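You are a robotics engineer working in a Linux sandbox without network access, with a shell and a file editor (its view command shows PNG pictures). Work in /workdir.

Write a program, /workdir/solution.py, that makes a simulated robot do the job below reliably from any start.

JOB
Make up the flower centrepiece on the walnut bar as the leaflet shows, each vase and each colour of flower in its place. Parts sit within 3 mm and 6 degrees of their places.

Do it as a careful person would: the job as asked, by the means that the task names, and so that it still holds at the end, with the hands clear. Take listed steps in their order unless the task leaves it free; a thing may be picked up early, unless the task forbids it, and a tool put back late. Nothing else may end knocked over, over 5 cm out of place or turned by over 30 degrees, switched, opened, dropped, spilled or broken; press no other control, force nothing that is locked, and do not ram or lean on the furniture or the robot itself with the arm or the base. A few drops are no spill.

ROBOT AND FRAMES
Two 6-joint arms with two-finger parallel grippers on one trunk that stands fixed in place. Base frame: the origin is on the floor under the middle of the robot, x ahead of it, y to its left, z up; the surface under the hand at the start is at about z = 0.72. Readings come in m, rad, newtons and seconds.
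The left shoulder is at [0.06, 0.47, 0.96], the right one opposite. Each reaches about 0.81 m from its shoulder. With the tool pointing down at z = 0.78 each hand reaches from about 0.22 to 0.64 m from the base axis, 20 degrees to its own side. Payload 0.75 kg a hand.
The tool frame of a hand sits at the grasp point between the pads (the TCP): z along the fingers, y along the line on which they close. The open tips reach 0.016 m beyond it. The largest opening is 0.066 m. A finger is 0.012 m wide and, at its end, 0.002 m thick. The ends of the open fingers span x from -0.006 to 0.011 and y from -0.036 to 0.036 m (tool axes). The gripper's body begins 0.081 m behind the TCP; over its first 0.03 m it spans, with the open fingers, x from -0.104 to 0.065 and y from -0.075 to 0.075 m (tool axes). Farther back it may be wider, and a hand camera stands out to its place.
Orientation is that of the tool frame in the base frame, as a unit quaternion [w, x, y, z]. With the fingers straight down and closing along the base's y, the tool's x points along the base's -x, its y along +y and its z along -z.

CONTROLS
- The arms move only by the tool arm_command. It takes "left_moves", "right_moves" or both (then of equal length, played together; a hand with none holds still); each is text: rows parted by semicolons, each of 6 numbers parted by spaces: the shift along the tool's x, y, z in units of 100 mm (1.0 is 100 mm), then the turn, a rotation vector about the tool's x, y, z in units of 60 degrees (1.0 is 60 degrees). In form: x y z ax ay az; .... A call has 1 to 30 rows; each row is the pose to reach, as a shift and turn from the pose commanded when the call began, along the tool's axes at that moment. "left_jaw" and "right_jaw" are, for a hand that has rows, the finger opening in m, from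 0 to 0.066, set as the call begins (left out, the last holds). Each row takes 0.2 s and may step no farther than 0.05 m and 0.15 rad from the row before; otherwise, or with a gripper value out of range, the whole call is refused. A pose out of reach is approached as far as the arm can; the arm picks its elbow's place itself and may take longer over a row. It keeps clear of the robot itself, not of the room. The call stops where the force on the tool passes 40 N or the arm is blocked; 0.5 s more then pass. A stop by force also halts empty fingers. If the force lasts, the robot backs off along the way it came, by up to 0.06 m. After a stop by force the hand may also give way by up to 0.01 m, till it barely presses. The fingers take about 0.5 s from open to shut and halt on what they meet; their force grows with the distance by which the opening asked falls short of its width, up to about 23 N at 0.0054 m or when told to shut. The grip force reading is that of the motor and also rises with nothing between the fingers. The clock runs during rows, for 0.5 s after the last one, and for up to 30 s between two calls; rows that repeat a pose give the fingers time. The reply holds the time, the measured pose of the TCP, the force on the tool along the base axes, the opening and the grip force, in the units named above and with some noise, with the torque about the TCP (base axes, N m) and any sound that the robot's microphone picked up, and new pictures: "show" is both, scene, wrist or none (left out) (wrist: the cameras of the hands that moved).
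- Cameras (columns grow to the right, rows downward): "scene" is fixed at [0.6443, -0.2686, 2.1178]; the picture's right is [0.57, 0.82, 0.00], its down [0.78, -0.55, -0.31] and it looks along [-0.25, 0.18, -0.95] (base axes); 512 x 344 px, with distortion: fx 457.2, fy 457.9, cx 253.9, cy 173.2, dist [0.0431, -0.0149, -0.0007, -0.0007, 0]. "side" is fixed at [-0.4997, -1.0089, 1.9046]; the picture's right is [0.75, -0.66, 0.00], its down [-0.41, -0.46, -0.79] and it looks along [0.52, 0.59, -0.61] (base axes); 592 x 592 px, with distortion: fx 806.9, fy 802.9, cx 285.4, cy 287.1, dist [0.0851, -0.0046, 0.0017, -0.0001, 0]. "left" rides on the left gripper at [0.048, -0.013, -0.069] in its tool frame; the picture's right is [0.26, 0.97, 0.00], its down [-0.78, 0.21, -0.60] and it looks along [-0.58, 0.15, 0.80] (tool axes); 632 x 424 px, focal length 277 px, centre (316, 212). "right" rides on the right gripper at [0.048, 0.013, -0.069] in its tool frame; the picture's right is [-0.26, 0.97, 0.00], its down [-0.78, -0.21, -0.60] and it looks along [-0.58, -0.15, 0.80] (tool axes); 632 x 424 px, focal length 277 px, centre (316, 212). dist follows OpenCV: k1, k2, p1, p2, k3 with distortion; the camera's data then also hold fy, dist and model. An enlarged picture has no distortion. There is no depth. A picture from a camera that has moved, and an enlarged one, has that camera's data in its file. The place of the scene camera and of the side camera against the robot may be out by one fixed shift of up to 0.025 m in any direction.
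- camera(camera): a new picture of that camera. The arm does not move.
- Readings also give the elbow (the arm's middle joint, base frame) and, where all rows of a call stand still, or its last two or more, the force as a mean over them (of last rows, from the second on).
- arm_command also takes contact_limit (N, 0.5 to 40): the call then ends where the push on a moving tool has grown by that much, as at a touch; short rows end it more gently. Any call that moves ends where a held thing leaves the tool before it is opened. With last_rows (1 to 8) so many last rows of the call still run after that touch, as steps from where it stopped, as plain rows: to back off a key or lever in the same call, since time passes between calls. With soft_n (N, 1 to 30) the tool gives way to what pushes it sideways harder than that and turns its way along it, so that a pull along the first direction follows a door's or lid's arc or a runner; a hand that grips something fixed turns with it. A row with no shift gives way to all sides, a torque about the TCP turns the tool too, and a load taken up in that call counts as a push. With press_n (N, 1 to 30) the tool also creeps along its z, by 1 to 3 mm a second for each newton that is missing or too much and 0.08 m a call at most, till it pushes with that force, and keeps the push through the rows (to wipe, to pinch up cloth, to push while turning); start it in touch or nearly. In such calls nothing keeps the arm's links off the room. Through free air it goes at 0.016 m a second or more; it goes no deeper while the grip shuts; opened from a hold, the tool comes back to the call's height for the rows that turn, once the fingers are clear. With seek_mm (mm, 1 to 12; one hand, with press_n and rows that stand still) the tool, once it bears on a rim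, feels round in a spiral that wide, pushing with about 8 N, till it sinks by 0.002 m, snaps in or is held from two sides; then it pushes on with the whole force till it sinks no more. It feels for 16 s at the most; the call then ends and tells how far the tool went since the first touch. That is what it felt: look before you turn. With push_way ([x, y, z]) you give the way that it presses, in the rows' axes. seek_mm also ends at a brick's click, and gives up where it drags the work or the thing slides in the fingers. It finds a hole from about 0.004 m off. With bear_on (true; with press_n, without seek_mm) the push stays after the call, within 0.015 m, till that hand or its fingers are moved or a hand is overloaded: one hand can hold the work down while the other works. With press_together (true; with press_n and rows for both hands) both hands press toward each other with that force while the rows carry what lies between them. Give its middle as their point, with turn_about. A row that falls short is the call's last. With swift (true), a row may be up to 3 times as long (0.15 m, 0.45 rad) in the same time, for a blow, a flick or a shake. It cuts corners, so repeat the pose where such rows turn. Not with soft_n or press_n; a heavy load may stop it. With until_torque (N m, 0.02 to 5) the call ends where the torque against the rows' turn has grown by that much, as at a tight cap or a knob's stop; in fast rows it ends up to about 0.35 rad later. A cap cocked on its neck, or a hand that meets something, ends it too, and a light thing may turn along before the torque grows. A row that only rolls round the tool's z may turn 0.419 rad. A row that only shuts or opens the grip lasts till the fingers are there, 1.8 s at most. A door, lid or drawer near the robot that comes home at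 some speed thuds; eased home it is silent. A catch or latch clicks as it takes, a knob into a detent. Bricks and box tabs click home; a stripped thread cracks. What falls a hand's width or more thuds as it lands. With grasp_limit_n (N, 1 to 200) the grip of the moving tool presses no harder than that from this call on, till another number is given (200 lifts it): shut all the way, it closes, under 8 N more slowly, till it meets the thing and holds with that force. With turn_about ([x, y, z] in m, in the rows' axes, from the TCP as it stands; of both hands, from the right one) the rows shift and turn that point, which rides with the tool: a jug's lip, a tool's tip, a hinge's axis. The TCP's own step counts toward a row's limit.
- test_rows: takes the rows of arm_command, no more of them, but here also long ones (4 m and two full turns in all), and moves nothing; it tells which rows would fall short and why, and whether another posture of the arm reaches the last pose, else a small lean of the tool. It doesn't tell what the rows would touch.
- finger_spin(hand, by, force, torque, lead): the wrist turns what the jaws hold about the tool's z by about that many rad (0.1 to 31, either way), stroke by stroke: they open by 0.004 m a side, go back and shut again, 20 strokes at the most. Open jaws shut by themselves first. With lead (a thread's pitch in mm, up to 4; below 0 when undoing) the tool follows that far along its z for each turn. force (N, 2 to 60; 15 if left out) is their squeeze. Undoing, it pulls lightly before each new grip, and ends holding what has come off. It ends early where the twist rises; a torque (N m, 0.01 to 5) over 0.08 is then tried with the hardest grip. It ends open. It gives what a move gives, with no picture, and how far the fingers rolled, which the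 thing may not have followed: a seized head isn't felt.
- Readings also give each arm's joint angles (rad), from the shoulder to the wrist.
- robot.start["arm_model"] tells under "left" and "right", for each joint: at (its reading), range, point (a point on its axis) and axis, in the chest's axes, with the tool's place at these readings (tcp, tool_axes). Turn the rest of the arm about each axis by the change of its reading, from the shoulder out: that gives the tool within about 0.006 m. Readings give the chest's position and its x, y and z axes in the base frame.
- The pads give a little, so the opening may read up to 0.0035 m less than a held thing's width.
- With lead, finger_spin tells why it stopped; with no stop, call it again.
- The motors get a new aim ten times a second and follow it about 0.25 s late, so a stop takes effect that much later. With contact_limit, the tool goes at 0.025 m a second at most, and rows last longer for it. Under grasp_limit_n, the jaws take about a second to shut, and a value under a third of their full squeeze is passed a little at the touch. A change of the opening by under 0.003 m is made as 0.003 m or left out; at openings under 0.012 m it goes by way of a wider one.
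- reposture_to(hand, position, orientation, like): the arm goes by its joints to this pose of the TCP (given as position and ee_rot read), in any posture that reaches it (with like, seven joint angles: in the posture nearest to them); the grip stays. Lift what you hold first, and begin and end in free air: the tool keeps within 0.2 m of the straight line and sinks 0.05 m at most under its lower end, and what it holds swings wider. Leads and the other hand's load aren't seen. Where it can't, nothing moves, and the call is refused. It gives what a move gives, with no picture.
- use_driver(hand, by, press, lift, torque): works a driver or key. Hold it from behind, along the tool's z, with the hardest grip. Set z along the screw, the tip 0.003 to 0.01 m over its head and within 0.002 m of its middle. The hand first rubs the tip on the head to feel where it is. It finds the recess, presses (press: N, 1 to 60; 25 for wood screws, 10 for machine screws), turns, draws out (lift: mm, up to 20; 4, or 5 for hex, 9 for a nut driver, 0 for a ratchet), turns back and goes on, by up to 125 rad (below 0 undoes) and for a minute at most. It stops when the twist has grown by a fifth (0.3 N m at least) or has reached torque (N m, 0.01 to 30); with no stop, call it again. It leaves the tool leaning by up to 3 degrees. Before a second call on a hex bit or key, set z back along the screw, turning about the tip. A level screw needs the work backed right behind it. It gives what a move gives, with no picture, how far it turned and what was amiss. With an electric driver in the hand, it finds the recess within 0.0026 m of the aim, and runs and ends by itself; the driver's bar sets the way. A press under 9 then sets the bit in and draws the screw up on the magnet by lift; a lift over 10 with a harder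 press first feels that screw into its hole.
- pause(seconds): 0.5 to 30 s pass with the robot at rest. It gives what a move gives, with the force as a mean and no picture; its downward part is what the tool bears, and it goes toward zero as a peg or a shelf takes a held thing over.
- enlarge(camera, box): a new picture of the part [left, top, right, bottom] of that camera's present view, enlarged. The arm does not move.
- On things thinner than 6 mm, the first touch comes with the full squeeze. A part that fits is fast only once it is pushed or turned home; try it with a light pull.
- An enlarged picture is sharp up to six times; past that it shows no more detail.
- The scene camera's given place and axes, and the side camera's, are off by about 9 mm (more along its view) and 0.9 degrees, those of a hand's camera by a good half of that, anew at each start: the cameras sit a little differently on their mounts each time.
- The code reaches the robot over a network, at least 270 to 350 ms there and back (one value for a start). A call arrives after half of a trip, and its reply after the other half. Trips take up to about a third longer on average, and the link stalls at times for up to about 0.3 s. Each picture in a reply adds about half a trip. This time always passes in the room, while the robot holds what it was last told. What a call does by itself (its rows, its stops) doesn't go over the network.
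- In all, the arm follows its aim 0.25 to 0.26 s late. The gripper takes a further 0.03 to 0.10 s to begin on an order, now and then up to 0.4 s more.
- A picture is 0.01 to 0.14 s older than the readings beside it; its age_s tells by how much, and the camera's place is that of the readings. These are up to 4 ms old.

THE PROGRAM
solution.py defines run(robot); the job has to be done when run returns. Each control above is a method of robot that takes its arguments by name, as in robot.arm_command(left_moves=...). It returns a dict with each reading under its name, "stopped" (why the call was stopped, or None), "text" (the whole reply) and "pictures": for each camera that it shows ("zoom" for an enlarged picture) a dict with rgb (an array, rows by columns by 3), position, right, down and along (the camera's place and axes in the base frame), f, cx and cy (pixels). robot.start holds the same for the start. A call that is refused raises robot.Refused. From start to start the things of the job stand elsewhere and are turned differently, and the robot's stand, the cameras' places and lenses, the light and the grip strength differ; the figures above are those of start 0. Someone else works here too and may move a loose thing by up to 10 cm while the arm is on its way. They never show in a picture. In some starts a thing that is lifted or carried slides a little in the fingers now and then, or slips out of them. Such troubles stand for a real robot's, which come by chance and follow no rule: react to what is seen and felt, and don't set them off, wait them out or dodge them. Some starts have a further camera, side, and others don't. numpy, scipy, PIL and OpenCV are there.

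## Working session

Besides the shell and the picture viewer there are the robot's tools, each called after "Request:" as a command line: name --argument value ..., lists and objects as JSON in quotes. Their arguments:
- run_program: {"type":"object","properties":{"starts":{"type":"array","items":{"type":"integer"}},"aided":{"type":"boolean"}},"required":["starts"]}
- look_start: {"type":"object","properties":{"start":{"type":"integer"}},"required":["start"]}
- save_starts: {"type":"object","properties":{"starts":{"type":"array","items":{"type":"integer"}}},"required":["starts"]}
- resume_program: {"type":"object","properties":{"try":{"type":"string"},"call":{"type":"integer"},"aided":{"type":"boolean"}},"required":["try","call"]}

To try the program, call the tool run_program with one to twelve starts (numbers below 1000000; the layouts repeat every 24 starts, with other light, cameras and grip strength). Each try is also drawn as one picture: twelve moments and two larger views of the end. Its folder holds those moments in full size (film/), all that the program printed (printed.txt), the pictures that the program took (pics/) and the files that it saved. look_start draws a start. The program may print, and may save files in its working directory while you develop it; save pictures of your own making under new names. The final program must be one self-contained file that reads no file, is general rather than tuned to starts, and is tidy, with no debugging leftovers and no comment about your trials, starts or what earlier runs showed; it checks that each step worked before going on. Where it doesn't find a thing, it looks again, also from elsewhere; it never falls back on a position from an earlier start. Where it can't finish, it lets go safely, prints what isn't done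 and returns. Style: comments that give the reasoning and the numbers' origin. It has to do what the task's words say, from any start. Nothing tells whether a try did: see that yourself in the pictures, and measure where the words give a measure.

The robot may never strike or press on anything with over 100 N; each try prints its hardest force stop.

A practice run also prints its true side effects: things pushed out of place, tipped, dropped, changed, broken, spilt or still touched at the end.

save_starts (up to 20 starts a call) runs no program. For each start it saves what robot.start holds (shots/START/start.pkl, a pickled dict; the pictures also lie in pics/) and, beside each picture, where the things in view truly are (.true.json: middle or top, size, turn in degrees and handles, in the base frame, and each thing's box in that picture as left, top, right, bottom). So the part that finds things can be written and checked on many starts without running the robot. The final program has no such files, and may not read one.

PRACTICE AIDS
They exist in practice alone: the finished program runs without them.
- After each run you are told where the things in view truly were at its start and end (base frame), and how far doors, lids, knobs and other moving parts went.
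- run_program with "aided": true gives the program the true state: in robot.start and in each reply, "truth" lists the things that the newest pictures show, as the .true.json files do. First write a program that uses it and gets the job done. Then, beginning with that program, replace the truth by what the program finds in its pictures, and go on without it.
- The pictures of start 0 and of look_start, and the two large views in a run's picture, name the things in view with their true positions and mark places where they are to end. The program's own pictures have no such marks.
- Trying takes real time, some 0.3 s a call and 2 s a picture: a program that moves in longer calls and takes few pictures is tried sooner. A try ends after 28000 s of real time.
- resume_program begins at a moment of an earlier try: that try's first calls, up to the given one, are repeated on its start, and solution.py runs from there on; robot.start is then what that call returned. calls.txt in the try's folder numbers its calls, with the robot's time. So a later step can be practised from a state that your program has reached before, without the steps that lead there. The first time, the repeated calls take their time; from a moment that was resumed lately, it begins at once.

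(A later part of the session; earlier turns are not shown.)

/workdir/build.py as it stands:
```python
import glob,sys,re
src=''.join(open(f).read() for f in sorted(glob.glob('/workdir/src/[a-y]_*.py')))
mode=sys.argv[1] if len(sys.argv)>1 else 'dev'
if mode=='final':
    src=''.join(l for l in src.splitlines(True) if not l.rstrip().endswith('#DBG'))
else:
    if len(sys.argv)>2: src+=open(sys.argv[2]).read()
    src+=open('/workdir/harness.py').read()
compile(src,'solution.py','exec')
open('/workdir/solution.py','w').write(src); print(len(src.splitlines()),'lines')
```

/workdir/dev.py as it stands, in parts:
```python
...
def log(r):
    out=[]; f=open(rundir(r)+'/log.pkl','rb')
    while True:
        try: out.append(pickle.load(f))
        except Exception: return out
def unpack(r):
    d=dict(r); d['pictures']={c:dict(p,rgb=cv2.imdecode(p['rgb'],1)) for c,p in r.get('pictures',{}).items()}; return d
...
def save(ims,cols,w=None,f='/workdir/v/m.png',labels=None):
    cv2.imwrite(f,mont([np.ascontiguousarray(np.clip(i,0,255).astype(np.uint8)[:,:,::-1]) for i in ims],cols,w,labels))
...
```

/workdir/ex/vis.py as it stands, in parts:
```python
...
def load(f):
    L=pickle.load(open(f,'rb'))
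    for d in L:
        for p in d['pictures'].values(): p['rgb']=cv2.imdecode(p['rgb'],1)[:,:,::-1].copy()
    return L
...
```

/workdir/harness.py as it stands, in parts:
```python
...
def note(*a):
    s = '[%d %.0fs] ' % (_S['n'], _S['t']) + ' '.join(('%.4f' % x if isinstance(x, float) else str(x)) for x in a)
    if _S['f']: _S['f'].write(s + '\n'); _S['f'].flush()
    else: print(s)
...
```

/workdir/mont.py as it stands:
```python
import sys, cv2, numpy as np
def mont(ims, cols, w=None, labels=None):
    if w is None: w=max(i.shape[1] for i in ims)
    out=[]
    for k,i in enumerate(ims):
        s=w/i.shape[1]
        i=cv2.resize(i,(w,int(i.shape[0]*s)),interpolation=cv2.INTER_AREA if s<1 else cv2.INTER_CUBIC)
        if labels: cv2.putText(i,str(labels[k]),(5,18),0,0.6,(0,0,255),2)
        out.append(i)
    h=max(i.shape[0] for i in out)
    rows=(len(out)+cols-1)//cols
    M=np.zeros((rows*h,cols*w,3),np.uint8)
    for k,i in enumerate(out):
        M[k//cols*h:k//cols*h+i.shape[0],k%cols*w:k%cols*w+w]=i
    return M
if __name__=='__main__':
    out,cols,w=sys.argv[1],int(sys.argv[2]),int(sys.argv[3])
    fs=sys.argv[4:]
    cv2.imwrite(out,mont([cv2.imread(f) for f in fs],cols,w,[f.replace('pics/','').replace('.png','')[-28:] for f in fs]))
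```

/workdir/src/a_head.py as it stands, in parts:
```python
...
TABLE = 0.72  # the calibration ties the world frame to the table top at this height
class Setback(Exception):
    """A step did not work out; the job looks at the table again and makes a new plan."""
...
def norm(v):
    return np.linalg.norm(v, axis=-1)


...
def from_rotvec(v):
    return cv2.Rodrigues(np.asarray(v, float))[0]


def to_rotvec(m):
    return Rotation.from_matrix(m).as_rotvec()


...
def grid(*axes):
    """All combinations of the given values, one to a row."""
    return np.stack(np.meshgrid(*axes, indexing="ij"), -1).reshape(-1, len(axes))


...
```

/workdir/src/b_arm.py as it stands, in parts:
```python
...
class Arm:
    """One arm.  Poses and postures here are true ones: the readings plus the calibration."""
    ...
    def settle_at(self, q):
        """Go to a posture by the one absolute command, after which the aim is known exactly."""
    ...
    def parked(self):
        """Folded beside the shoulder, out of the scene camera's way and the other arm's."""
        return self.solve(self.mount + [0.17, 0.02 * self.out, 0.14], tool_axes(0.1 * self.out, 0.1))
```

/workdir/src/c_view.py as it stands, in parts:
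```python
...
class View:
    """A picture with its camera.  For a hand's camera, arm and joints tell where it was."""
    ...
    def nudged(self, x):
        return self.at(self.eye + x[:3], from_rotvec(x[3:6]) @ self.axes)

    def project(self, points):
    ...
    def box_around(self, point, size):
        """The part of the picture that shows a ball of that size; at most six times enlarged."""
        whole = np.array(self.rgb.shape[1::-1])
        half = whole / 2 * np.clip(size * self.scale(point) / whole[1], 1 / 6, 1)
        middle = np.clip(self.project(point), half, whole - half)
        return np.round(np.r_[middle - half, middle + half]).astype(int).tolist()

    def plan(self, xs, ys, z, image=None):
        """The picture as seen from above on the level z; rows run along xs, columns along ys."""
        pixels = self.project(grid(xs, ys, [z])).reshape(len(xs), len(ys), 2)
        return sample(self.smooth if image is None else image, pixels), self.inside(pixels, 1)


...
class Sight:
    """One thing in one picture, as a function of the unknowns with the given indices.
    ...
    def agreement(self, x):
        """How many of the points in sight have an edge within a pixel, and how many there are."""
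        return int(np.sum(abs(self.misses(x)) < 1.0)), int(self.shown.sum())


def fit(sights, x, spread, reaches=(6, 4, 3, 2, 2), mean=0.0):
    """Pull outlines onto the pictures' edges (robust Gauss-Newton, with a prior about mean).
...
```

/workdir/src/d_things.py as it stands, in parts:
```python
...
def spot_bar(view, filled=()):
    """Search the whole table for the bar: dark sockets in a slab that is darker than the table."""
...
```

View /workdir/v/m.png

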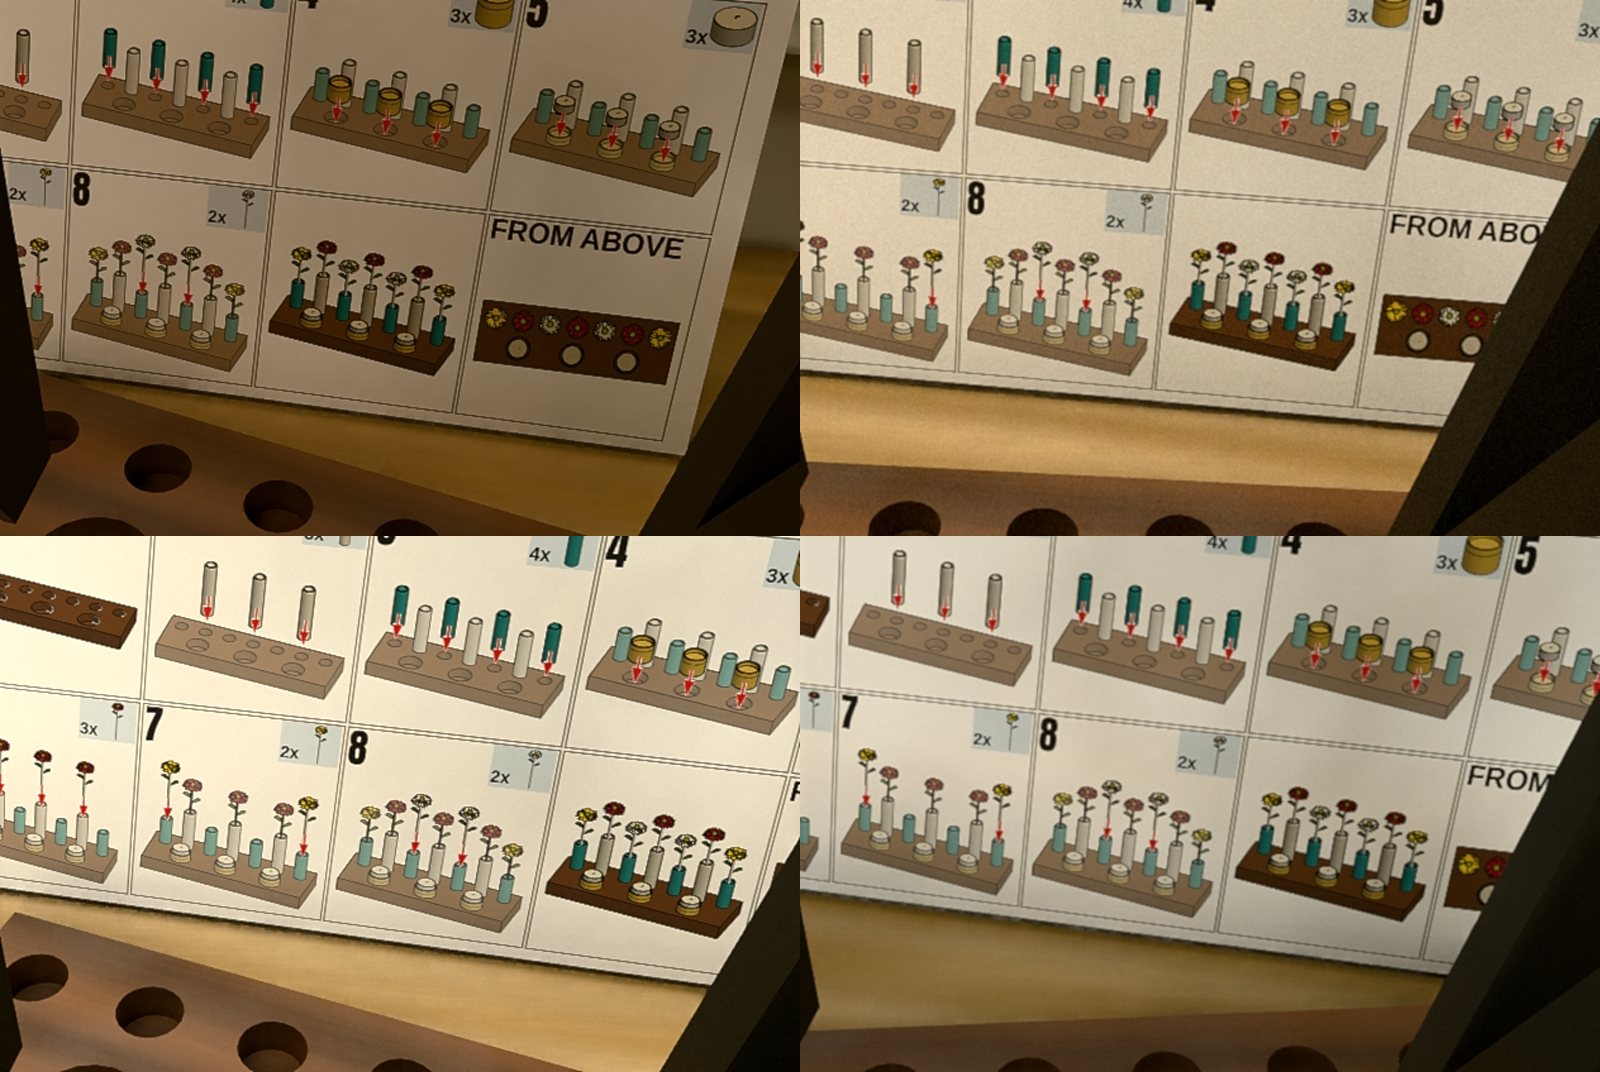

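```bash
cd /workdir; python3 - <<'E'
import dev,numpy as np
ims=[];im2=[]
for r in ('010_start2','010_start3','010_start5','010_start16'):
    L=dev.log(r)
    z=[dev.unpack(x[2])['pictures']['scene'] for x in L if x[0]=='camera'][-1]
    ims.append(z['rgb']); print(z['position'])
    z=[dev.unpack(x[2])['pictures']['right'] for x in L if x[0]=='arm_command' and 'right' in x[2]['pictures']][-1]
    im2.append(z['rgb'][::-1,::-1])
dev.save(ims+im2,4,480)
E
```

```text
[ 0.7455 -0.0503  1.7225]
[0.594  0.1233 1.7618]
[-0.1313  0.0234  2.0619]
[0.0225 0.234  2.1128]
```

View /workdir/v/m.png

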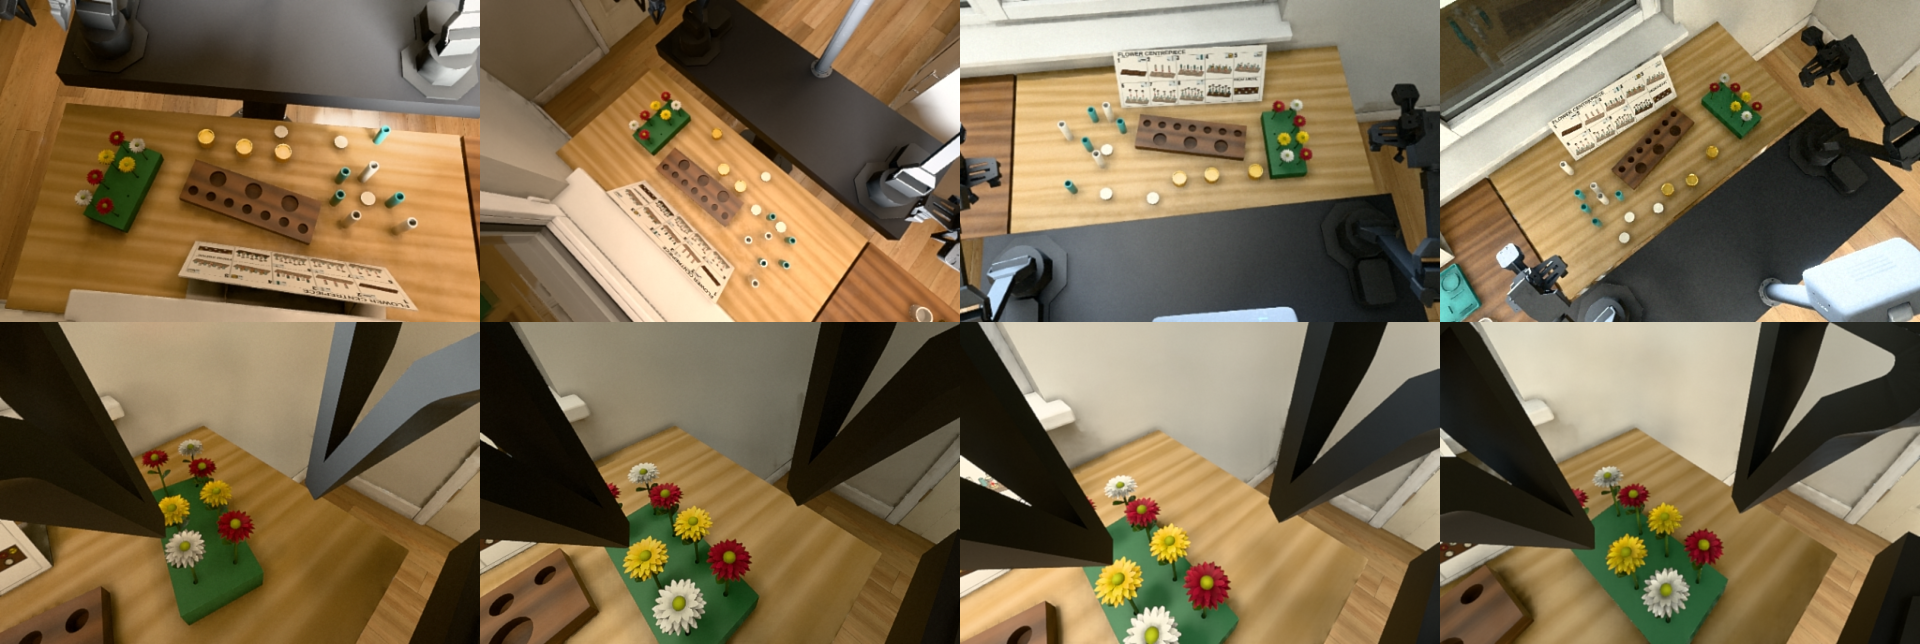

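```bash
cd /workdir && cat > src/g_survey.py <<'E'


# ------------------------------------------------------------------------- the view from above

WORKPLACE = np.array([[0.16, -0.56], [0.80, 0.52]])  # corners of what the arms can reach of the table


class SceneCamera:
    def __init__(self, robot):
        self.robot = robot
        self.correction = np.zeros(6)

    def look(self, point=None, size=None):
        if point is None:
            self.whole = View(self.robot.camera(camera="scene")["pictures"]["scene"])
            return self.whole.nudged(self.correction)
        box = self.whole.nudged(self.correction).box_around(point, size)
        return View(self.robot.enlarge(camera="scene", box=box)["pictures"]["zoom"]).nudged(self.correction)

    def calibrate(self, bar):
        """Find the camera's pose from the bar, whose place the hands have measured."""
        seen = spot_bar(self.look(), bar.filled)
        if seen is None:
            raise Setback("the scene camera does not see the bar")
        view = self.look(seen.top, 0.34)
        sight = Sight(lambda x: (view.nudged(x), bar), range(6))
        shift = np.r_[bar.top - seen.top, 0, 0, 0]
        x, _ = fit([sight], shift, [0.02] * 3 + [0.012] * 3, (12, 8, 6, 4, 3, 2, 2))
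        agreed, shown = sight.agreement(x)
        note("scene camera", agreed, shown, x)  #DBG
        if agreed < 0.55 * shown:
            raise Setback("the bar is not where the hands saw it")
        self.correction = np.r_[self.correction[:3] + x[:3],
                                to_rotvec(from_rotvec(x[3:]) @ from_rotvec(self.correction[3:]))]

    def overview(self):
        """Enlarged pictures joined into one that looks straight down, a millimetre to the pixel."""
        whole = self.look()
        xs, ys = (np.arange(*ends, 0.001) for ends in WORKPLACE.T)
        coarse, open_ = whole.plan(xs, ys, TABLE)
        joined = coarse.copy()
        cells = grid(xs[::20], ys[::20], [TABLE])
        wanted = open_[::20, ::20].ravel() & (abs(cells[:, 0] - 0.47) < 0.25) & (abs(cells[:, 1] + 0.02) < 0.48)
        pixels = whole.project(cells)
        for _ in range(9):
            if wanted.sum() < 25:
                break
            box = whole.box_around(cells[len(cells) // 2], 0.42)
            half = (np.array(box[2:]) - box[:2]) / 2 - 3
            covers = np.all(abs(pixels[wanted] - pixels[::3, None]) < half, -1)
            # Cover the outermost cells first, so that no slivers are left over.
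            weight = 1 + 50 * np.sum((cells[wanted] - cells[wanted].mean(0)) ** 2, -1)
            tile, inside = self.look(cells[::3][(covers @ weight).argmax()], 0.42).plan(xs, ys, TABLE)
            gain = coarse[inside].mean(0) / tile[inside].mean(0)  # each picture has its own exposure
            joined[inside] = tile[inside] * gain
            wanted &= ~inside[::20, ::20].ravel()
        f = (whole.eye[2] - TABLE) / 0.001
        corner = (whole.eye[:2] - WORKPLACE[0]) / 0.001 + 0.5
        return View({"rgb": joined, "position": whole.eye, "right": [0, 1, 0], "down": [1, 0, 0],
                     "along": [0, 0, -1], "f": f, "cx": corner[1], "cy": corner[0]})
E
cat > ex/t2.py <<'E'

def run(robot):
    arms=[Arm(robot,'left'),Arm(robot,'right')]
    for a in arms: a.settle_at(a.parked())
    cam=SceneCamera(robot)
    bar=spot_bar(cam.look())
    bar=calibrate(arms,bar)
    cam.calibrate(bar)
    ov=cam.overview()
    ov.smooth=None; ov.rgb=np.clip(ov.rgb,0,255).astype(np.uint8)
    import pickle
    pickle.dump((ov.__dict__,bar.place,[a.calibration for a in arms],cam.correction),open('ov.pkl','wb'))
E
python3 build.py dev ex/t2.py
```

```text
907 lines
```

Request:
run_program --starts '[0,1,4,6,10,17]'

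```text
start 0: the program ran to its end; ended at 135 s after 54 calls; force stops 0; side effects: none; picture: runs/011_start0/film.png
truly, at the start (base frame, m): walnut bar middle [0.481, -0.035, 0.735], turned -81.0 degrees; short bud vase middle [0.491, 0.335, 0.757], turned -72.0 degrees; chrysanthemum middle [0.382, -0.33, 0.795], turned -117.0 degrees; tall bud vase middle [0.538, 0.391, 0.772], turned -85.0 degrees; chrysanthemum middle [0.407, -0.408, 0.795], turned -117.0 degrees; short bud vase middle [0.333, 0.355, 0.757], turned -91.0 degrees; chrysanthemum middle [0.331, -0.305, 0.795], turned -117.0 degrees; tall bud vase middle [0.388, 0.294, 0.772], turned -97.0 degrees; chrysanthemum middle [0.305, -0.356, 0.795], turned -117.0 degrees; short bud vase middle [0.434, 0.26, 0.757], turned -94.0 degrees; chrysanthemum middle [0.458, -0.434, 0.795], turned -117.0 degrees; tall bud vase middle [0.568, 0.239, 0.772], turned -112.0 degrees; chrysanthemum middle [0.484, -0.382, 0.795], turned -117.0 degrees; short bud vase middle [0.502, 0.242, 0.757], turned -63.0 degrees; chrysanthemum middle [0.356, -0.382, 0.795], turned -117.0 degrees; candle cup middle [0.28, 0.053, 0.737], turned -61.0 degrees
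truly, at the end (base frame, m): walnut bar middle [0.481, -0.035, 0.735], turned -81.0 degrees; short bud vase middle [0.491, 0.335, 0.757], turned -72.0 degrees; chrysanthemum middle [0.382, -0.33, 0.795], turned -117.0 degrees; tall bud vase middle [0.538, 0.391, 0.772], turned -85.0 degrees; chrysanthemum middle [0.407, -0.408, 0.795], turned -117.0 degrees; short bud vase middle [0.333, 0.355, 0.757], turned -91.0 degrees; chrysanthemum middle [0.331, -0.305, 0.795], turned -117.0 degrees; tall bud vase middle [0.388, 0.294, 0.772], turned -97.0 degrees; chrysanthemum middle [0.305, -0.356, 0.795], turned -117.0 degrees; short bud vase middle [0.434, 0.26, 0.757], turned -94.0 degrees; chrysanthemum middle [0.458, -0.434, 0.795], turned -117.0 degrees; tall bud vase middle [0.568, 0.239, 0.772], turned -112.0 degrees; chrysanthemum middle [0.484, -0.382, 0.795], turned -117.0 degrees; short bud vase middle [0.502, 0.242, 0.757], turned -63.0 degrees; chrysanthemum middle [0.356, -0.382, 0.795], turned -117.0 degrees; candle cup middle [0.28, 0.053, 0.737], turned -61.0 degrees

start 1: the program ran to its end; ended at 126 s after 52 calls; force stops 0; side effects: none; picture: runs/011_start1/film.png
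truly, at the start (base frame, m): walnut bar middle [0.604, -0.077, 0.735], turned -95.0 degrees; short bud vase middle [0.705, 0.286, 0.757], turned -113.0 degrees; chrysanthemum middle [0.527, -0.386, 0.795], turned -99.0 degrees; tall bud vase middle [0.625, 0.332, 0.772], turned -66.0 degrees; chrysanthemum middle [0.574, -0.452, 0.795], turned -99.0 degrees; short bud vase middle [0.507, 0.335, 0.757], turned -85.0 degrees; chrysanthemum middle [0.471, -0.377, 0.795], turned -99.0 degrees; tall bud vase middle [0.605, 0.205, 0.772], turned -82.0 degrees; chrysanthemum middle [0.462, -0.434, 0.795], turned -99.0 degrees; short bud vase middle [0.557, 0.262, 0.757], turned -70.0 degrees; chrysanthemum middle [0.63, -0.461, 0.795], turned -99.0 degrees; tall bud vase middle [0.756, 0.194, 0.772], turned -118.0 degrees; chrysanthemum middle [0.64, -0.404, 0.795], turned -99.0 degrees; short bud vase middle [0.651, 0.148, 0.757], turned -101.0 degrees; chrysanthemum middle [0.518, -0.443, 0.795], turned -99.0 degrees; candle cup middle [0.48, -0.007, 0.737], turned -72.0 degrees
truly, at the end (base frame, m): walnut bar middle [0.604, -0.077, 0.735], turned -95.0 degrees; short bud vase middle [0.705, 0.286, 0.757], turned -113.0 degrees; chrysanthemum middle [0.527, -0.386, 0.795], turned -99.0 degrees; tall bud vase middle [0.625, 0.332, 0.772], turned -66.0 degrees; chrysanthemum middle [0.574, -0.452, 0.795], turned -99.0 degrees; short bud vase middle [0.507, 0.335, 0.757], turned -85.0 degrees; chrysanthemum middle [0.471, -0.377, 0.795], turned -99.0 degrees; tall bud vase middle [0.605, 0.205, 0.772], turned -82.0 degrees; chrysanthemum middle [0.462, -0.434, 0.795], turned -99.0 degrees; short bud vase middle [0.557, 0.262, 0.757], turned -70.0 degrees; chrysanthemum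 middle [0.63, -0.461, 0.795], turned -99.0 degrees; tall bud vase middle [0.756, 0.194, 0.772], turned -118.0 degrees; chrysanthemum middle [0.64, -0.404, 0.795], turned -99.0 degrees; short bud vase middle [0.651, 0.148, 0.757], turned -101.0 degrees; chrysanthemum middle [0.518, -0.443, 0.795], turned -99.0 degrees; candle cup middle [0.48, -0.007, 0.737], turned -72.0 degrees

start 4: the program ran to its end; ended at 125 s after 54 calls; force stops 0; side effects: none; picture: runs/011_start4/film.png
truly, at the start (base frame, m): walnut bar middle [0.511, -0.028, 0.735], turned -85.0 degrees; short bud vase middle [0.459, 0.296, 0.757], turned -69.0 degrees; chrysanthemum middle [0.408, -0.334, 0.795], turned -116.0 degrees; tall bud vase middle [0.562, 0.338, 0.772], turned -80.0 degrees; chrysanthemum middle [0.435, -0.411, 0.795], turned -116.0 degrees; short bud vase middle [0.305, 0.362, 0.757], turned -57.0 degrees; chrysanthemum middle [0.357, -0.309, 0.795], turned -116.0 degrees; tall bud vase middle [0.562, 0.231, 0.772], turned -109.0 degrees; chrysanthemum middle [0.332, -0.361, 0.795], turned -116.0 degrees; short bud vase middle [0.511, 0.325, 0.757], turned -108.0 degrees; chrysanthemum middle [0.486, -0.435, 0.795], turned -116.0 degrees; tall bud vase middle [0.399, 0.235, 0.772], turned -76.0 degrees; chrysanthemum middle [0.511, -0.383, 0.795], turned -116.0 degrees; short bud vase middle [0.507, 0.205, 0.757], turned -74.0 degrees; chrysanthemum middle [0.383, -0.386, 0.795], turned -116.0 degrees; candle cup middle [0.297, 0.036, 0.737], turned -111.0 degrees
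truly, at the end (base frame, m): walnut bar middle [0.511, -0.028, 0.735], turned -85.0 degrees; short bud vase middle [0.459, 0.296, 0.757], turned -69.0 degrees; chrysanthemum middle [0.408, -0.334, 0.795], turned -116.0 degrees; tall bud vase middle [0.562, 0.338, 0.772], turned -80.0 degrees; chrysanthemum middle [0.435, -0.411, 0.795], turned -116.0 degrees; short bud vase middle [0.305, 0.362, 0.757], turned -57.0 degrees; chrysanthemum middle [0.357, -0.309, 0.795], turned -116.0 degrees; tall bud vase middle [0.562, 0.231, 0.772], turned -109.0 degrees; chrysanthemum middle [0.332, -0.361, 0.795], turned -116.0 degrees; short bud vase middle [0.511, 0.325, 0.757], turned -108.0 degrees; chrysanthemum middle [0.486, -0.435, 0.795], turned -116.0 degrees; tall bud vase middle [0.399, 0.235, 0.772], turned -76.0 degrees; chrysanthemum middle [0.511, -0.383, 0.795], turned -116.0 degrees; short bud vase middle [0.507, 0.205, 0.757], turned -74.0 degrees; chrysanthemum middle [0.383, -0.386, 0.795], turned -116.0 degrees; candle cup middle [0.297, 0.036, 0.737], turned -111.0 degrees

start 6: the program ran to its end; ended at 128 s after 54 calls; force stops 0; side effects: none; picture: runs/011_start6/film.png
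truly, at the start (base frame, m): walnut bar middle [0.475, -0.014, 0.735], turned -83.0 degrees; short bud vase middle [0.487, 0.355, 0.757], turned -90.0 degrees; chrysanthemum middle [0.383, -0.305, 0.795], turned -97.0 degrees; tall bud vase middle [0.575, 0.344, 0.772], turned -64.0 degrees; chrysanthemum middle [0.432, -0.369, 0.795], turned -97.0 degrees; short bud vase middle [0.4, 0.356, 0.757], turned -60.0 degrees; chrysanthemum middle [0.326, -0.298, 0.795], turned -97.0 degrees; tall bud vase middle [0.401, 0.264, 0.772], turned -108.0 degrees; chrysanthemum middle [0.319, -0.355, 0.795], turned -97.0 degrees; short bud vase middle [0.512, 0.305, 0.757], turned -65.0 degrees; chrysanthemum middle [0.489, -0.376, 0.795], turned -97.0 degrees; tall bud vase middle [0.51, 0.22, 0.772], turned -58.0 degrees; chrysanthemum middle [0.496, -0.319, 0.795], turned -97.0 degrees; short bud vase middle [0.453, 0.246, 0.757], turned -73.0 degrees; chrysanthemum middle [0.376, -0.362, 0.795], turned -97.0 degrees; candle cup middle [0.298, 0.054, 0.737], turned -104.0 degrees
truly, at the end (base frame, m): walnut bar middle [0.475, -0.014, 0.735], turned -83.0 degrees; short bud vase middle [0.487, 0.355, 0.757], turned -90.0 degrees; chrysanthemum middle [0.383, -0.305, 0.795], turned -97.0 degrees; tall bud vase middle [0.575, 0.344, 0.772], turned -64.0 degrees; chrysanthemum middle [0.432, -0.369, 0.795], turned -97.0 degrees; short bud vase middle [0.4, 0.356, 0.757], turned -60.0 degrees; chrysanthemum middle [0.326, -0.298, 0.795], turned -97.0 degrees; tall bud vase middle [0.401, 0.264, 0.772], turned -108.0 degrees; chrysanthemum middle [0.319, -0.355, 0.795], turned -97.0 degrees; short bud vase middle [0.512, 0.305, 0.757], turned -65.0 degrees; chrysanthemum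 middle [0.489, -0.376, 0.795], turned -97.0 degrees; tall bud vase middle [0.51, 0.22, 0.772], turned -58.0 degrees; chrysanthemum middle [0.496, -0.319, 0.795], turned -97.0 degrees; short bud vase middle [0.453, 0.246, 0.757], turned -73.0 degrees; chrysanthemum middle [0.376, -0.362, 0.795], turned -97.0 degrees; candle cup middle [0.298, 0.054, 0.737], turned -104.0 degrees

start 10: the program ran to its end; ended at 121 s after 52 calls; force stops 0; side effects: none; picture: runs/011_start10/film.png
truly, at the start (base frame, m): walnut bar middle [0.474, -0.015, 0.735], turned -100.0 degrees; short bud vase middle [0.467, 0.325, 0.757], turned -89.0 degrees; chrysanthemum middle [0.449, -0.331, 0.795], turned -98.0 degrees; tall bud vase middle [0.593, 0.363, 0.772], turned -84.0 degrees; chrysanthemum middle [0.497, -0.397, 0.795], turned -98.0 degrees; short bud vase middle [0.512, 0.232, 0.757], turned -73.0 degrees; chrysanthemum middle [0.392, -0.324, 0.795], turned -98.0 degrees; tall bud vase middle [0.382, 0.282, 0.772], turned -106.0 degrees; chrysanthemum middle [0.384, -0.381, 0.795], turned -98.0 degrees; short bud vase middle [0.551, 0.317, 0.757], turned -117.0 degrees; chrysanthemum middle [0.554, -0.405, 0.795], turned -98.0 degrees; tall bud vase middle [0.438, 0.263, 0.772], turned -110.0 degrees; chrysanthemum middle [0.562, -0.347, 0.795], turned -98.0 degrees; short bud vase middle [0.411, 0.209, 0.757], turned -89.0 degrees; chrysanthemum middle [0.441, -0.389, 0.795], turned -98.0 degrees; candle cup middle [0.272, -0.006, 0.737], turned -69.0 degrees
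truly, at the end (base frame, m): walnut bar middle [0.474, -0.015, 0.735], turned -100.0 degrees; short bud vase middle [0.467, 0.325, 0.757], turned -89.0 degrees; chrysanthemum middle [0.449, -0.331, 0.795], turned -98.0 degrees; tall bud vase middle [0.593, 0.363, 0.772], turned -84.0 degrees; chrysanthemum middle [0.497, -0.397, 0.795], turned -98.0 degrees; short bud vase middle [0.512, 0.232, 0.757], turned -73.0 degrees; chrysanthemum middle [0.392, -0.324, 0.795], turned -98.0 degrees; tall bud vase middle [0.382, 0.282, 0.772], turned -106.0 degrees; chrysanthemum middle [0.384, -0.381, 0.795], turned -98.0 degrees; short bud vase middle [0.551, 0.317, 0.757], turned -117.0 degrees; chrysanthemum middle [0.554, -0.405, 0.795], turned -98.0 degrees; tall bud vase middle [0.438, 0.263, 0.772], turned -110.0 degrees; chrysanthemum middle [0.562, -0.347, 0.795], turned -98.0 degrees; short bud vase middle [0.411, 0.209, 0.757], turned -89.0 degrees; chrysanthemum middle [0.441, -0.389, 0.795], turned -98.0 degrees; candle cup middle [0.272, -0.006, 0.737], turned -69.0 degrees

start 17: the program ran to its end; ended at 126 s after 53 calls; force stops 0; side effects: none; picture: runs/011_start17/film.png
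truly, at the start (base frame, m): walnut bar middle [0.509, -0.049, 0.735], turned -86.0 degrees; short bud vase middle [0.372, 0.226, 0.757], turned -91.0 degrees; chrysanthemum middle [0.451, -0.335, 0.795], turned -123.0 degrees; tall bud vase middle [0.533, 0.389, 0.772], turned -87.0 degrees; chrysanthemum middle [0.467, -0.415, 0.795], turned -123.0 degrees; short bud vase middle [0.402, 0.373, 0.757], turned -112.0 degrees; chrysanthemum middle [0.404, -0.304, 0.795], turned -123.0 degrees; tall bud vase middle [0.438, 0.25, 0.772], turned -91.0 degrees; chrysanthemum middle [0.372, -0.352, 0.795], turned -123.0 degrees; short bud vase middle [0.455, 0.3, 0.757], turned -96.0 degrees; chrysanthemum middle [0.515, -0.446, 0.795], turned -123.0 degrees; tall bud vase middle [0.555, 0.233, 0.772], turned -87.0 degrees; chrysanthemum middle [0.547, -0.398, 0.795], turned -123.0 degrees; short bud vase middle [0.491, 0.234, 0.757], turned -75.0 degrees; chrysanthemum middle [0.419, -0.384, 0.795], turned -123.0 degrees; candle cup middle [0.379, 0.0, 0.737], turned -65.0 degrees
truly, at the end (base frame, m): walnut bar middle [0.509, -0.049, 0.735], turned -86.0 degrees; short bud vase middle [0.372, 0.226, 0.757], turned -91.0 degrees; chrysanthemum middle [0.451, -0.335, 0.795], turned -123.0 degrees; tall bud vase middle [0.533, 0.389, 0.772], turned -87.0 degrees; chrysanthemum middle [0.467, -0.415, 0.795], turned -123.0 degrees; short bud vase middle [0.402, 0.373, 0.757], turned -112.0 degrees; chrysanthemum middle [0.404, -0.304, 0.795], turned -123.0 degrees; tall bud vase middle [0.438, 0.25, 0.772], turned -91.0 degrees; chrysanthemum middle [0.372, -0.352, 0.795], turned -123.0 degrees; short bud vase middle [0.455, 0.3, 0.757], turned -96.0 degrees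; chrysanthemum middle [0.515, -0.446, 0.795], turned -123.0 degrees; tall bud vase middle [0.555, 0.233, 0.772], turned -87.0 degrees; chrysanthemum middle [0.547, -0.398, 0.795], turned -123.0 degrees; short bud vase middle [0.491, 0.234, 0.757], turned -75.0 degrees; chrysanthemum middle [0.419, -0.384, 0.795], turned -123.0 degrees; candle cup middle [0.379, 0.0, 0.737], turned -65.0 degrees
```

```bash
cd /workdir; grep -h -E "calibrated|scene cam|END|Error|Setback" runs/011*/notes.txt | cut -c1-110; python3 - <<'E'
import dev,numpy as np,pickle,glob
ims=[]
for f in sorted(glob.glob('/workdir/runs/011*/ov.pkl')):
    d,b,_,_=pickle.load(open(f,'rb')); ims.append(d['rgb']); print(f,b[:2],np.degrees(b[2]))
dev.save(ims,2,900)
E
```

```text
[46 129s] calibrated 6773 6915 0.1980 [ 0.0236 -0.0103  0.0162 -0.0405  0.0137 -0.0806  0.0032  0.0014  0.0013
[48 129s] scene camera 479 483 [ 0.0134  0.0112 -0.0021  0.0101 -0.0097  0.0152]
[54 129s] END real 75 s cpu 14 s
[45 121s] calibrated 6630 6854 0.1688 [-0.0002 -0.0045  0.0026  0.0029  0.0149  0.0105  0.0002 -0.0003 -0.0028
[47 121s] scene camera 487 488 [-0.0085  0.0166  0.0238  0.0113 -0.0075 -0.0071]
[52 121s] END real 62 s cpu 12 s
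[45 116s] calibrated 7960 8057 0.1637 [-0.0098  0.0023  0.0016  0.0325  0.0122  0.09   -0.0016  0.0005  0.    
[47 116s] scene camera 488 488 [ 0.002  -0.0146  0.0005 -0.0011 -0.0041  0.0039]
[52 116s] END real 62 s cpu 11 s
[45 120s] calibrated 7165 7374 0.1504 [-0.0132  0.0025 -0.0022  0.0532 -0.007   0.0217 -0.001   0.0008 -0.0008
[47 120s] scene camera 487 488 [ 0.0116 -0.0153  0.009  -0.0151  0.0131  0.0059]
[53 120s] END real 68 s cpu 13 s
[45 119s] calibrated 6752 7049 0.2073 [-0.0296  0.0019 -0.0121  0.0907 -0.0269  0.0491 -0.0072  0.0009 -0.0064
[47 119s] scene camera 483 488 [ 0.0173 -0.0112  0.0108  0.0056 -0.0159  0.03  ]
[54 119s] END real 65 s cpu 13 s
[45 121s] calibrated 7678 7848 0.1396 [ 0.0049 -0.0005 -0.0061  0.0107  0.0055 -0.0243  0.0006  0.0013 -0.003 
[47 121s] scene camera 488 488 [ 0.0076 -0.0065  0.0007 -0.0098 -0.0049  0.0075]
[54 121s] END real 66 s cpu 13 s
/workdir/runs/011_start0/ov.pkl [ 0.48432489 -0.03070177] -80.37550361837556
/workdir/runs/011_start1/ov.pkl [ 0.60149095 -0.07535453] -94.76899664361987
/workdir/runs/011_start10/ov.pkl [ 0.46788153 -0.01380974] -99.86003434584872
/workdir/runs/011_start17/ov.pkl [ 0.51185944 -0.04507678] -85.222568787072
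/workdir/runs/011_start4/ov.pkl [ 0.51205263 -0.02611657] -84.83358166735253
/workdir/runs/011_start6/ov.pkl [ 0.48109906 -0.00967949] -82.94033163289726
```

View /workdir/v/m.png

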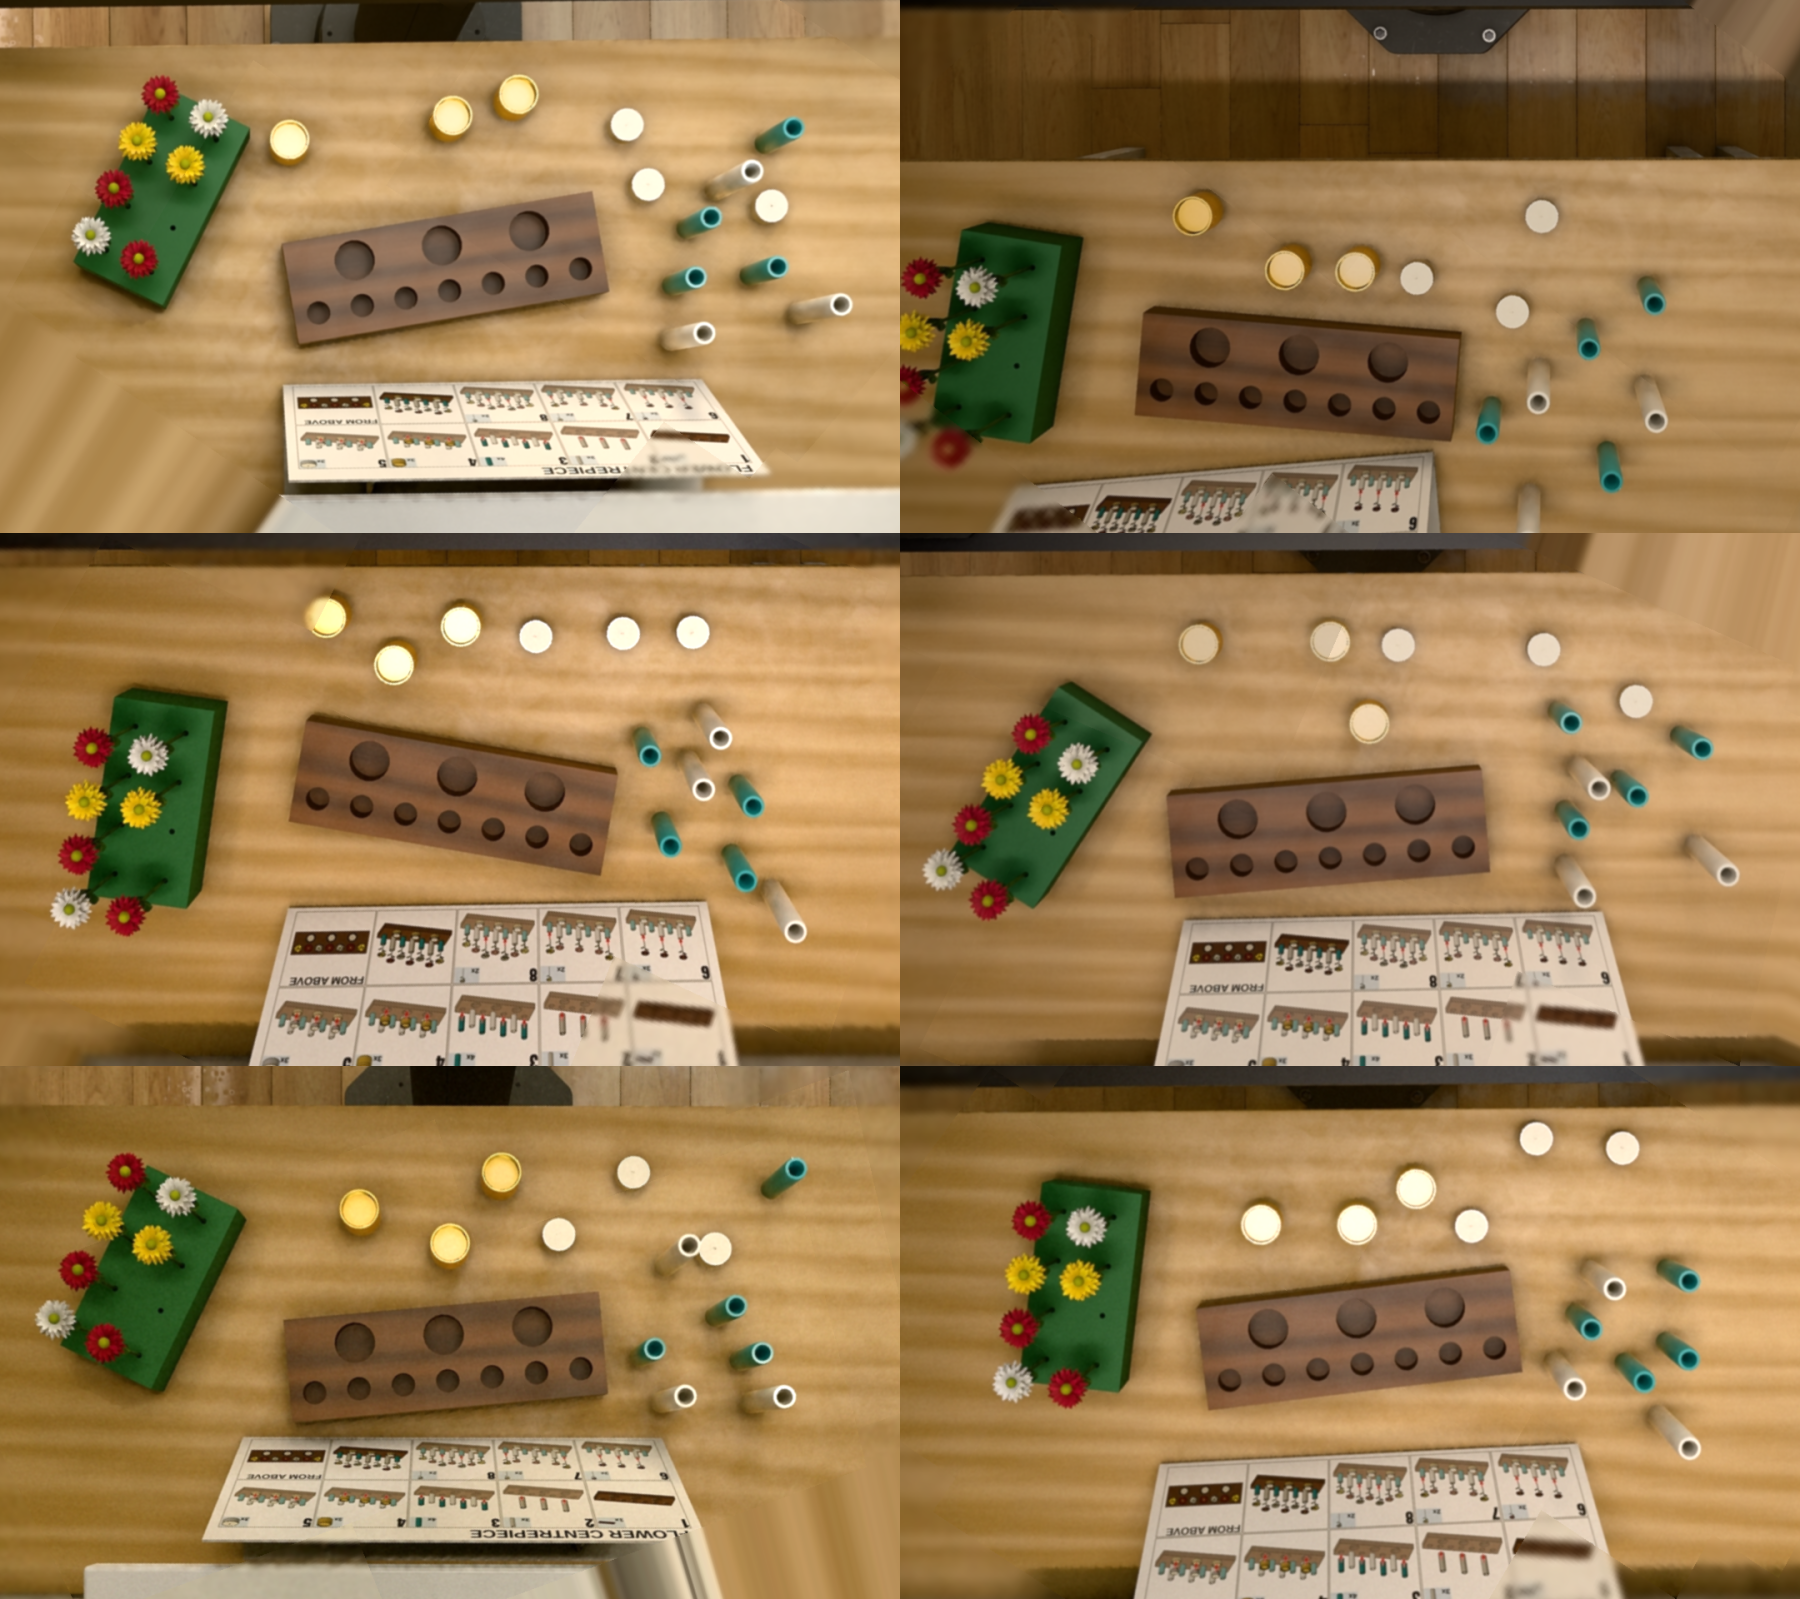

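```bash
cd /workdir && python3 - <<'E'
import dev,numpy as np,pickle,glob,cv2
# leaflet corners read off the montage (1.2 mm / px)
for r,lo,hi,off in (('011_start0',[(283,385),(702,379)],[(286,481),(770,475)],(0,0)),('011_start4',[(244,1438),(666,1438)],[(203,1540),(703,1541)],(0,1066))):
    d,b,_,_=pickle.load(open(f'/workdir/runs/{r}/ov.pkl','rb')); eye=d['eye']
    W=lambda p:np.array([0.16+(p[1]-off[1])*.0012,-.56+(p[0]-off[0])*.0012])
    a,b2=map(W,lo); c,e=map(W,hi); k=np.linalg.norm(c-e)/np.linalg.norm(a-b2); z=eye[2]-(eye[2]-.72)/k
    print(r,eye,'lower',a,b2,np.linalg.norm(a-b2),'ztop',z,'upper',eye[:2]+(c-eye[:2])/k,eye[:2]+(e-eye[:2])/k)
for f in sorted(glob.glob('/workdir/runs/011*/ov.pkl')):
    d,b,_,_=pickle.load(open(f,'rb')); print(d['eye'],np.median(d['rgb'].reshape(-1,3),0))
E
sed -n 1,200p /dev/null; python3 - <<'E'
import json,glob,numpy as np
for i in range(24):
    T=json.load(open(f'/workdir/shots/{i}/pics/000_scene.true.json'))['things']
    b=[t for t in T if 'bar' in t['name']][0]['centre']
    P=np.array([t['centre'] for t in T])-b
    print(i,P.min(0)[:2].round(2),P.max(0)[:2].round(2),end=' | ')
E
```

```text
011_start0 [ 0.6577055  -0.25742294  2.11566475] lower [ 0.622  -0.2204] [0.6148 0.2824] 0.5028515486701816 ztop 0.9074032819496329 upper [ 0.72652585 -0.22225466] [0.72029264 0.28055826]
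011_start4 [ 0.62542708 -0.03430511  1.7785109 ] lower [ 0.6064 -0.2672] [0.6064 0.2392] 0.5064 ztop 0.8851294878125044 upper [ 0.71267365 -0.27239272] [0.71368645 0.23400627]
[ 0.6577055  -0.25742294  2.11566475] [185. 149.  97.]
[0.23132071 0.21306844 1.76029818] [128.  99.  59.]
[0.10313285 0.0812261  1.81390873] [174. 132.  76.]
[0.1818357  0.00795687 1.81743945] [170. 133.  87.]
[ 0.62542708 -0.03430511  1.7785109 ] [160. 124.  68.]
[ 0.20103648 -0.01566716  1.81458337] [173. 135.  82.]
0 [-0.2 -0.4] [0.09 0.43] | 1 [-0.14 -0.38] [0.15 0.41] | 2 [-0.22 -0.4 ] [0.08 0.4 ] | 3 [-0.17 -0.33] [0.12 0.43] | 4 [-0.21 -0.41] [0.05 0.39] | 5 [-0.15 -0.34] [0.11 0.41] | 6 [-0.18 -0.36] [0.1  0.37] | 7 [-0.16 -0.4 ] [0.16 0.41] | 8 [-0.19 -0.33] [0.1 0.4] | 9 [-0.14 -0.38] [0.1  0.41] | 10 [-0.2  -0.39] [0.12 0.38] | 11 [-0.18 -0.33] [0.13 0.42] | 12 [-0.24 -0.34] [0.07 0.41] | 13 [-0.17 -0.33] [0.06 0.42] | 14 [-0.21 -0.34] [0.09 0.4 ] | 15 [-0.13 -0.38] [0.11 0.37] | 16 [-0.18 -0.39] [0.12 0.36] | 17 [-0.14 -0.4 ] [0.05 0.44] | 18 [-0.22 -0.34] [0.1  0.42] | 19 [-0.17 -0.36] [0.15 0.43] | 20 [-0.15 -0.36] [0.16 0.43] | 21 [-0.17 -0.33] [0.14 0.4 ] | 22 [-0.21 -0.39] [0.1  0.39] | 23 [-0.14 -0.36] [0.1  0.41] | 
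```

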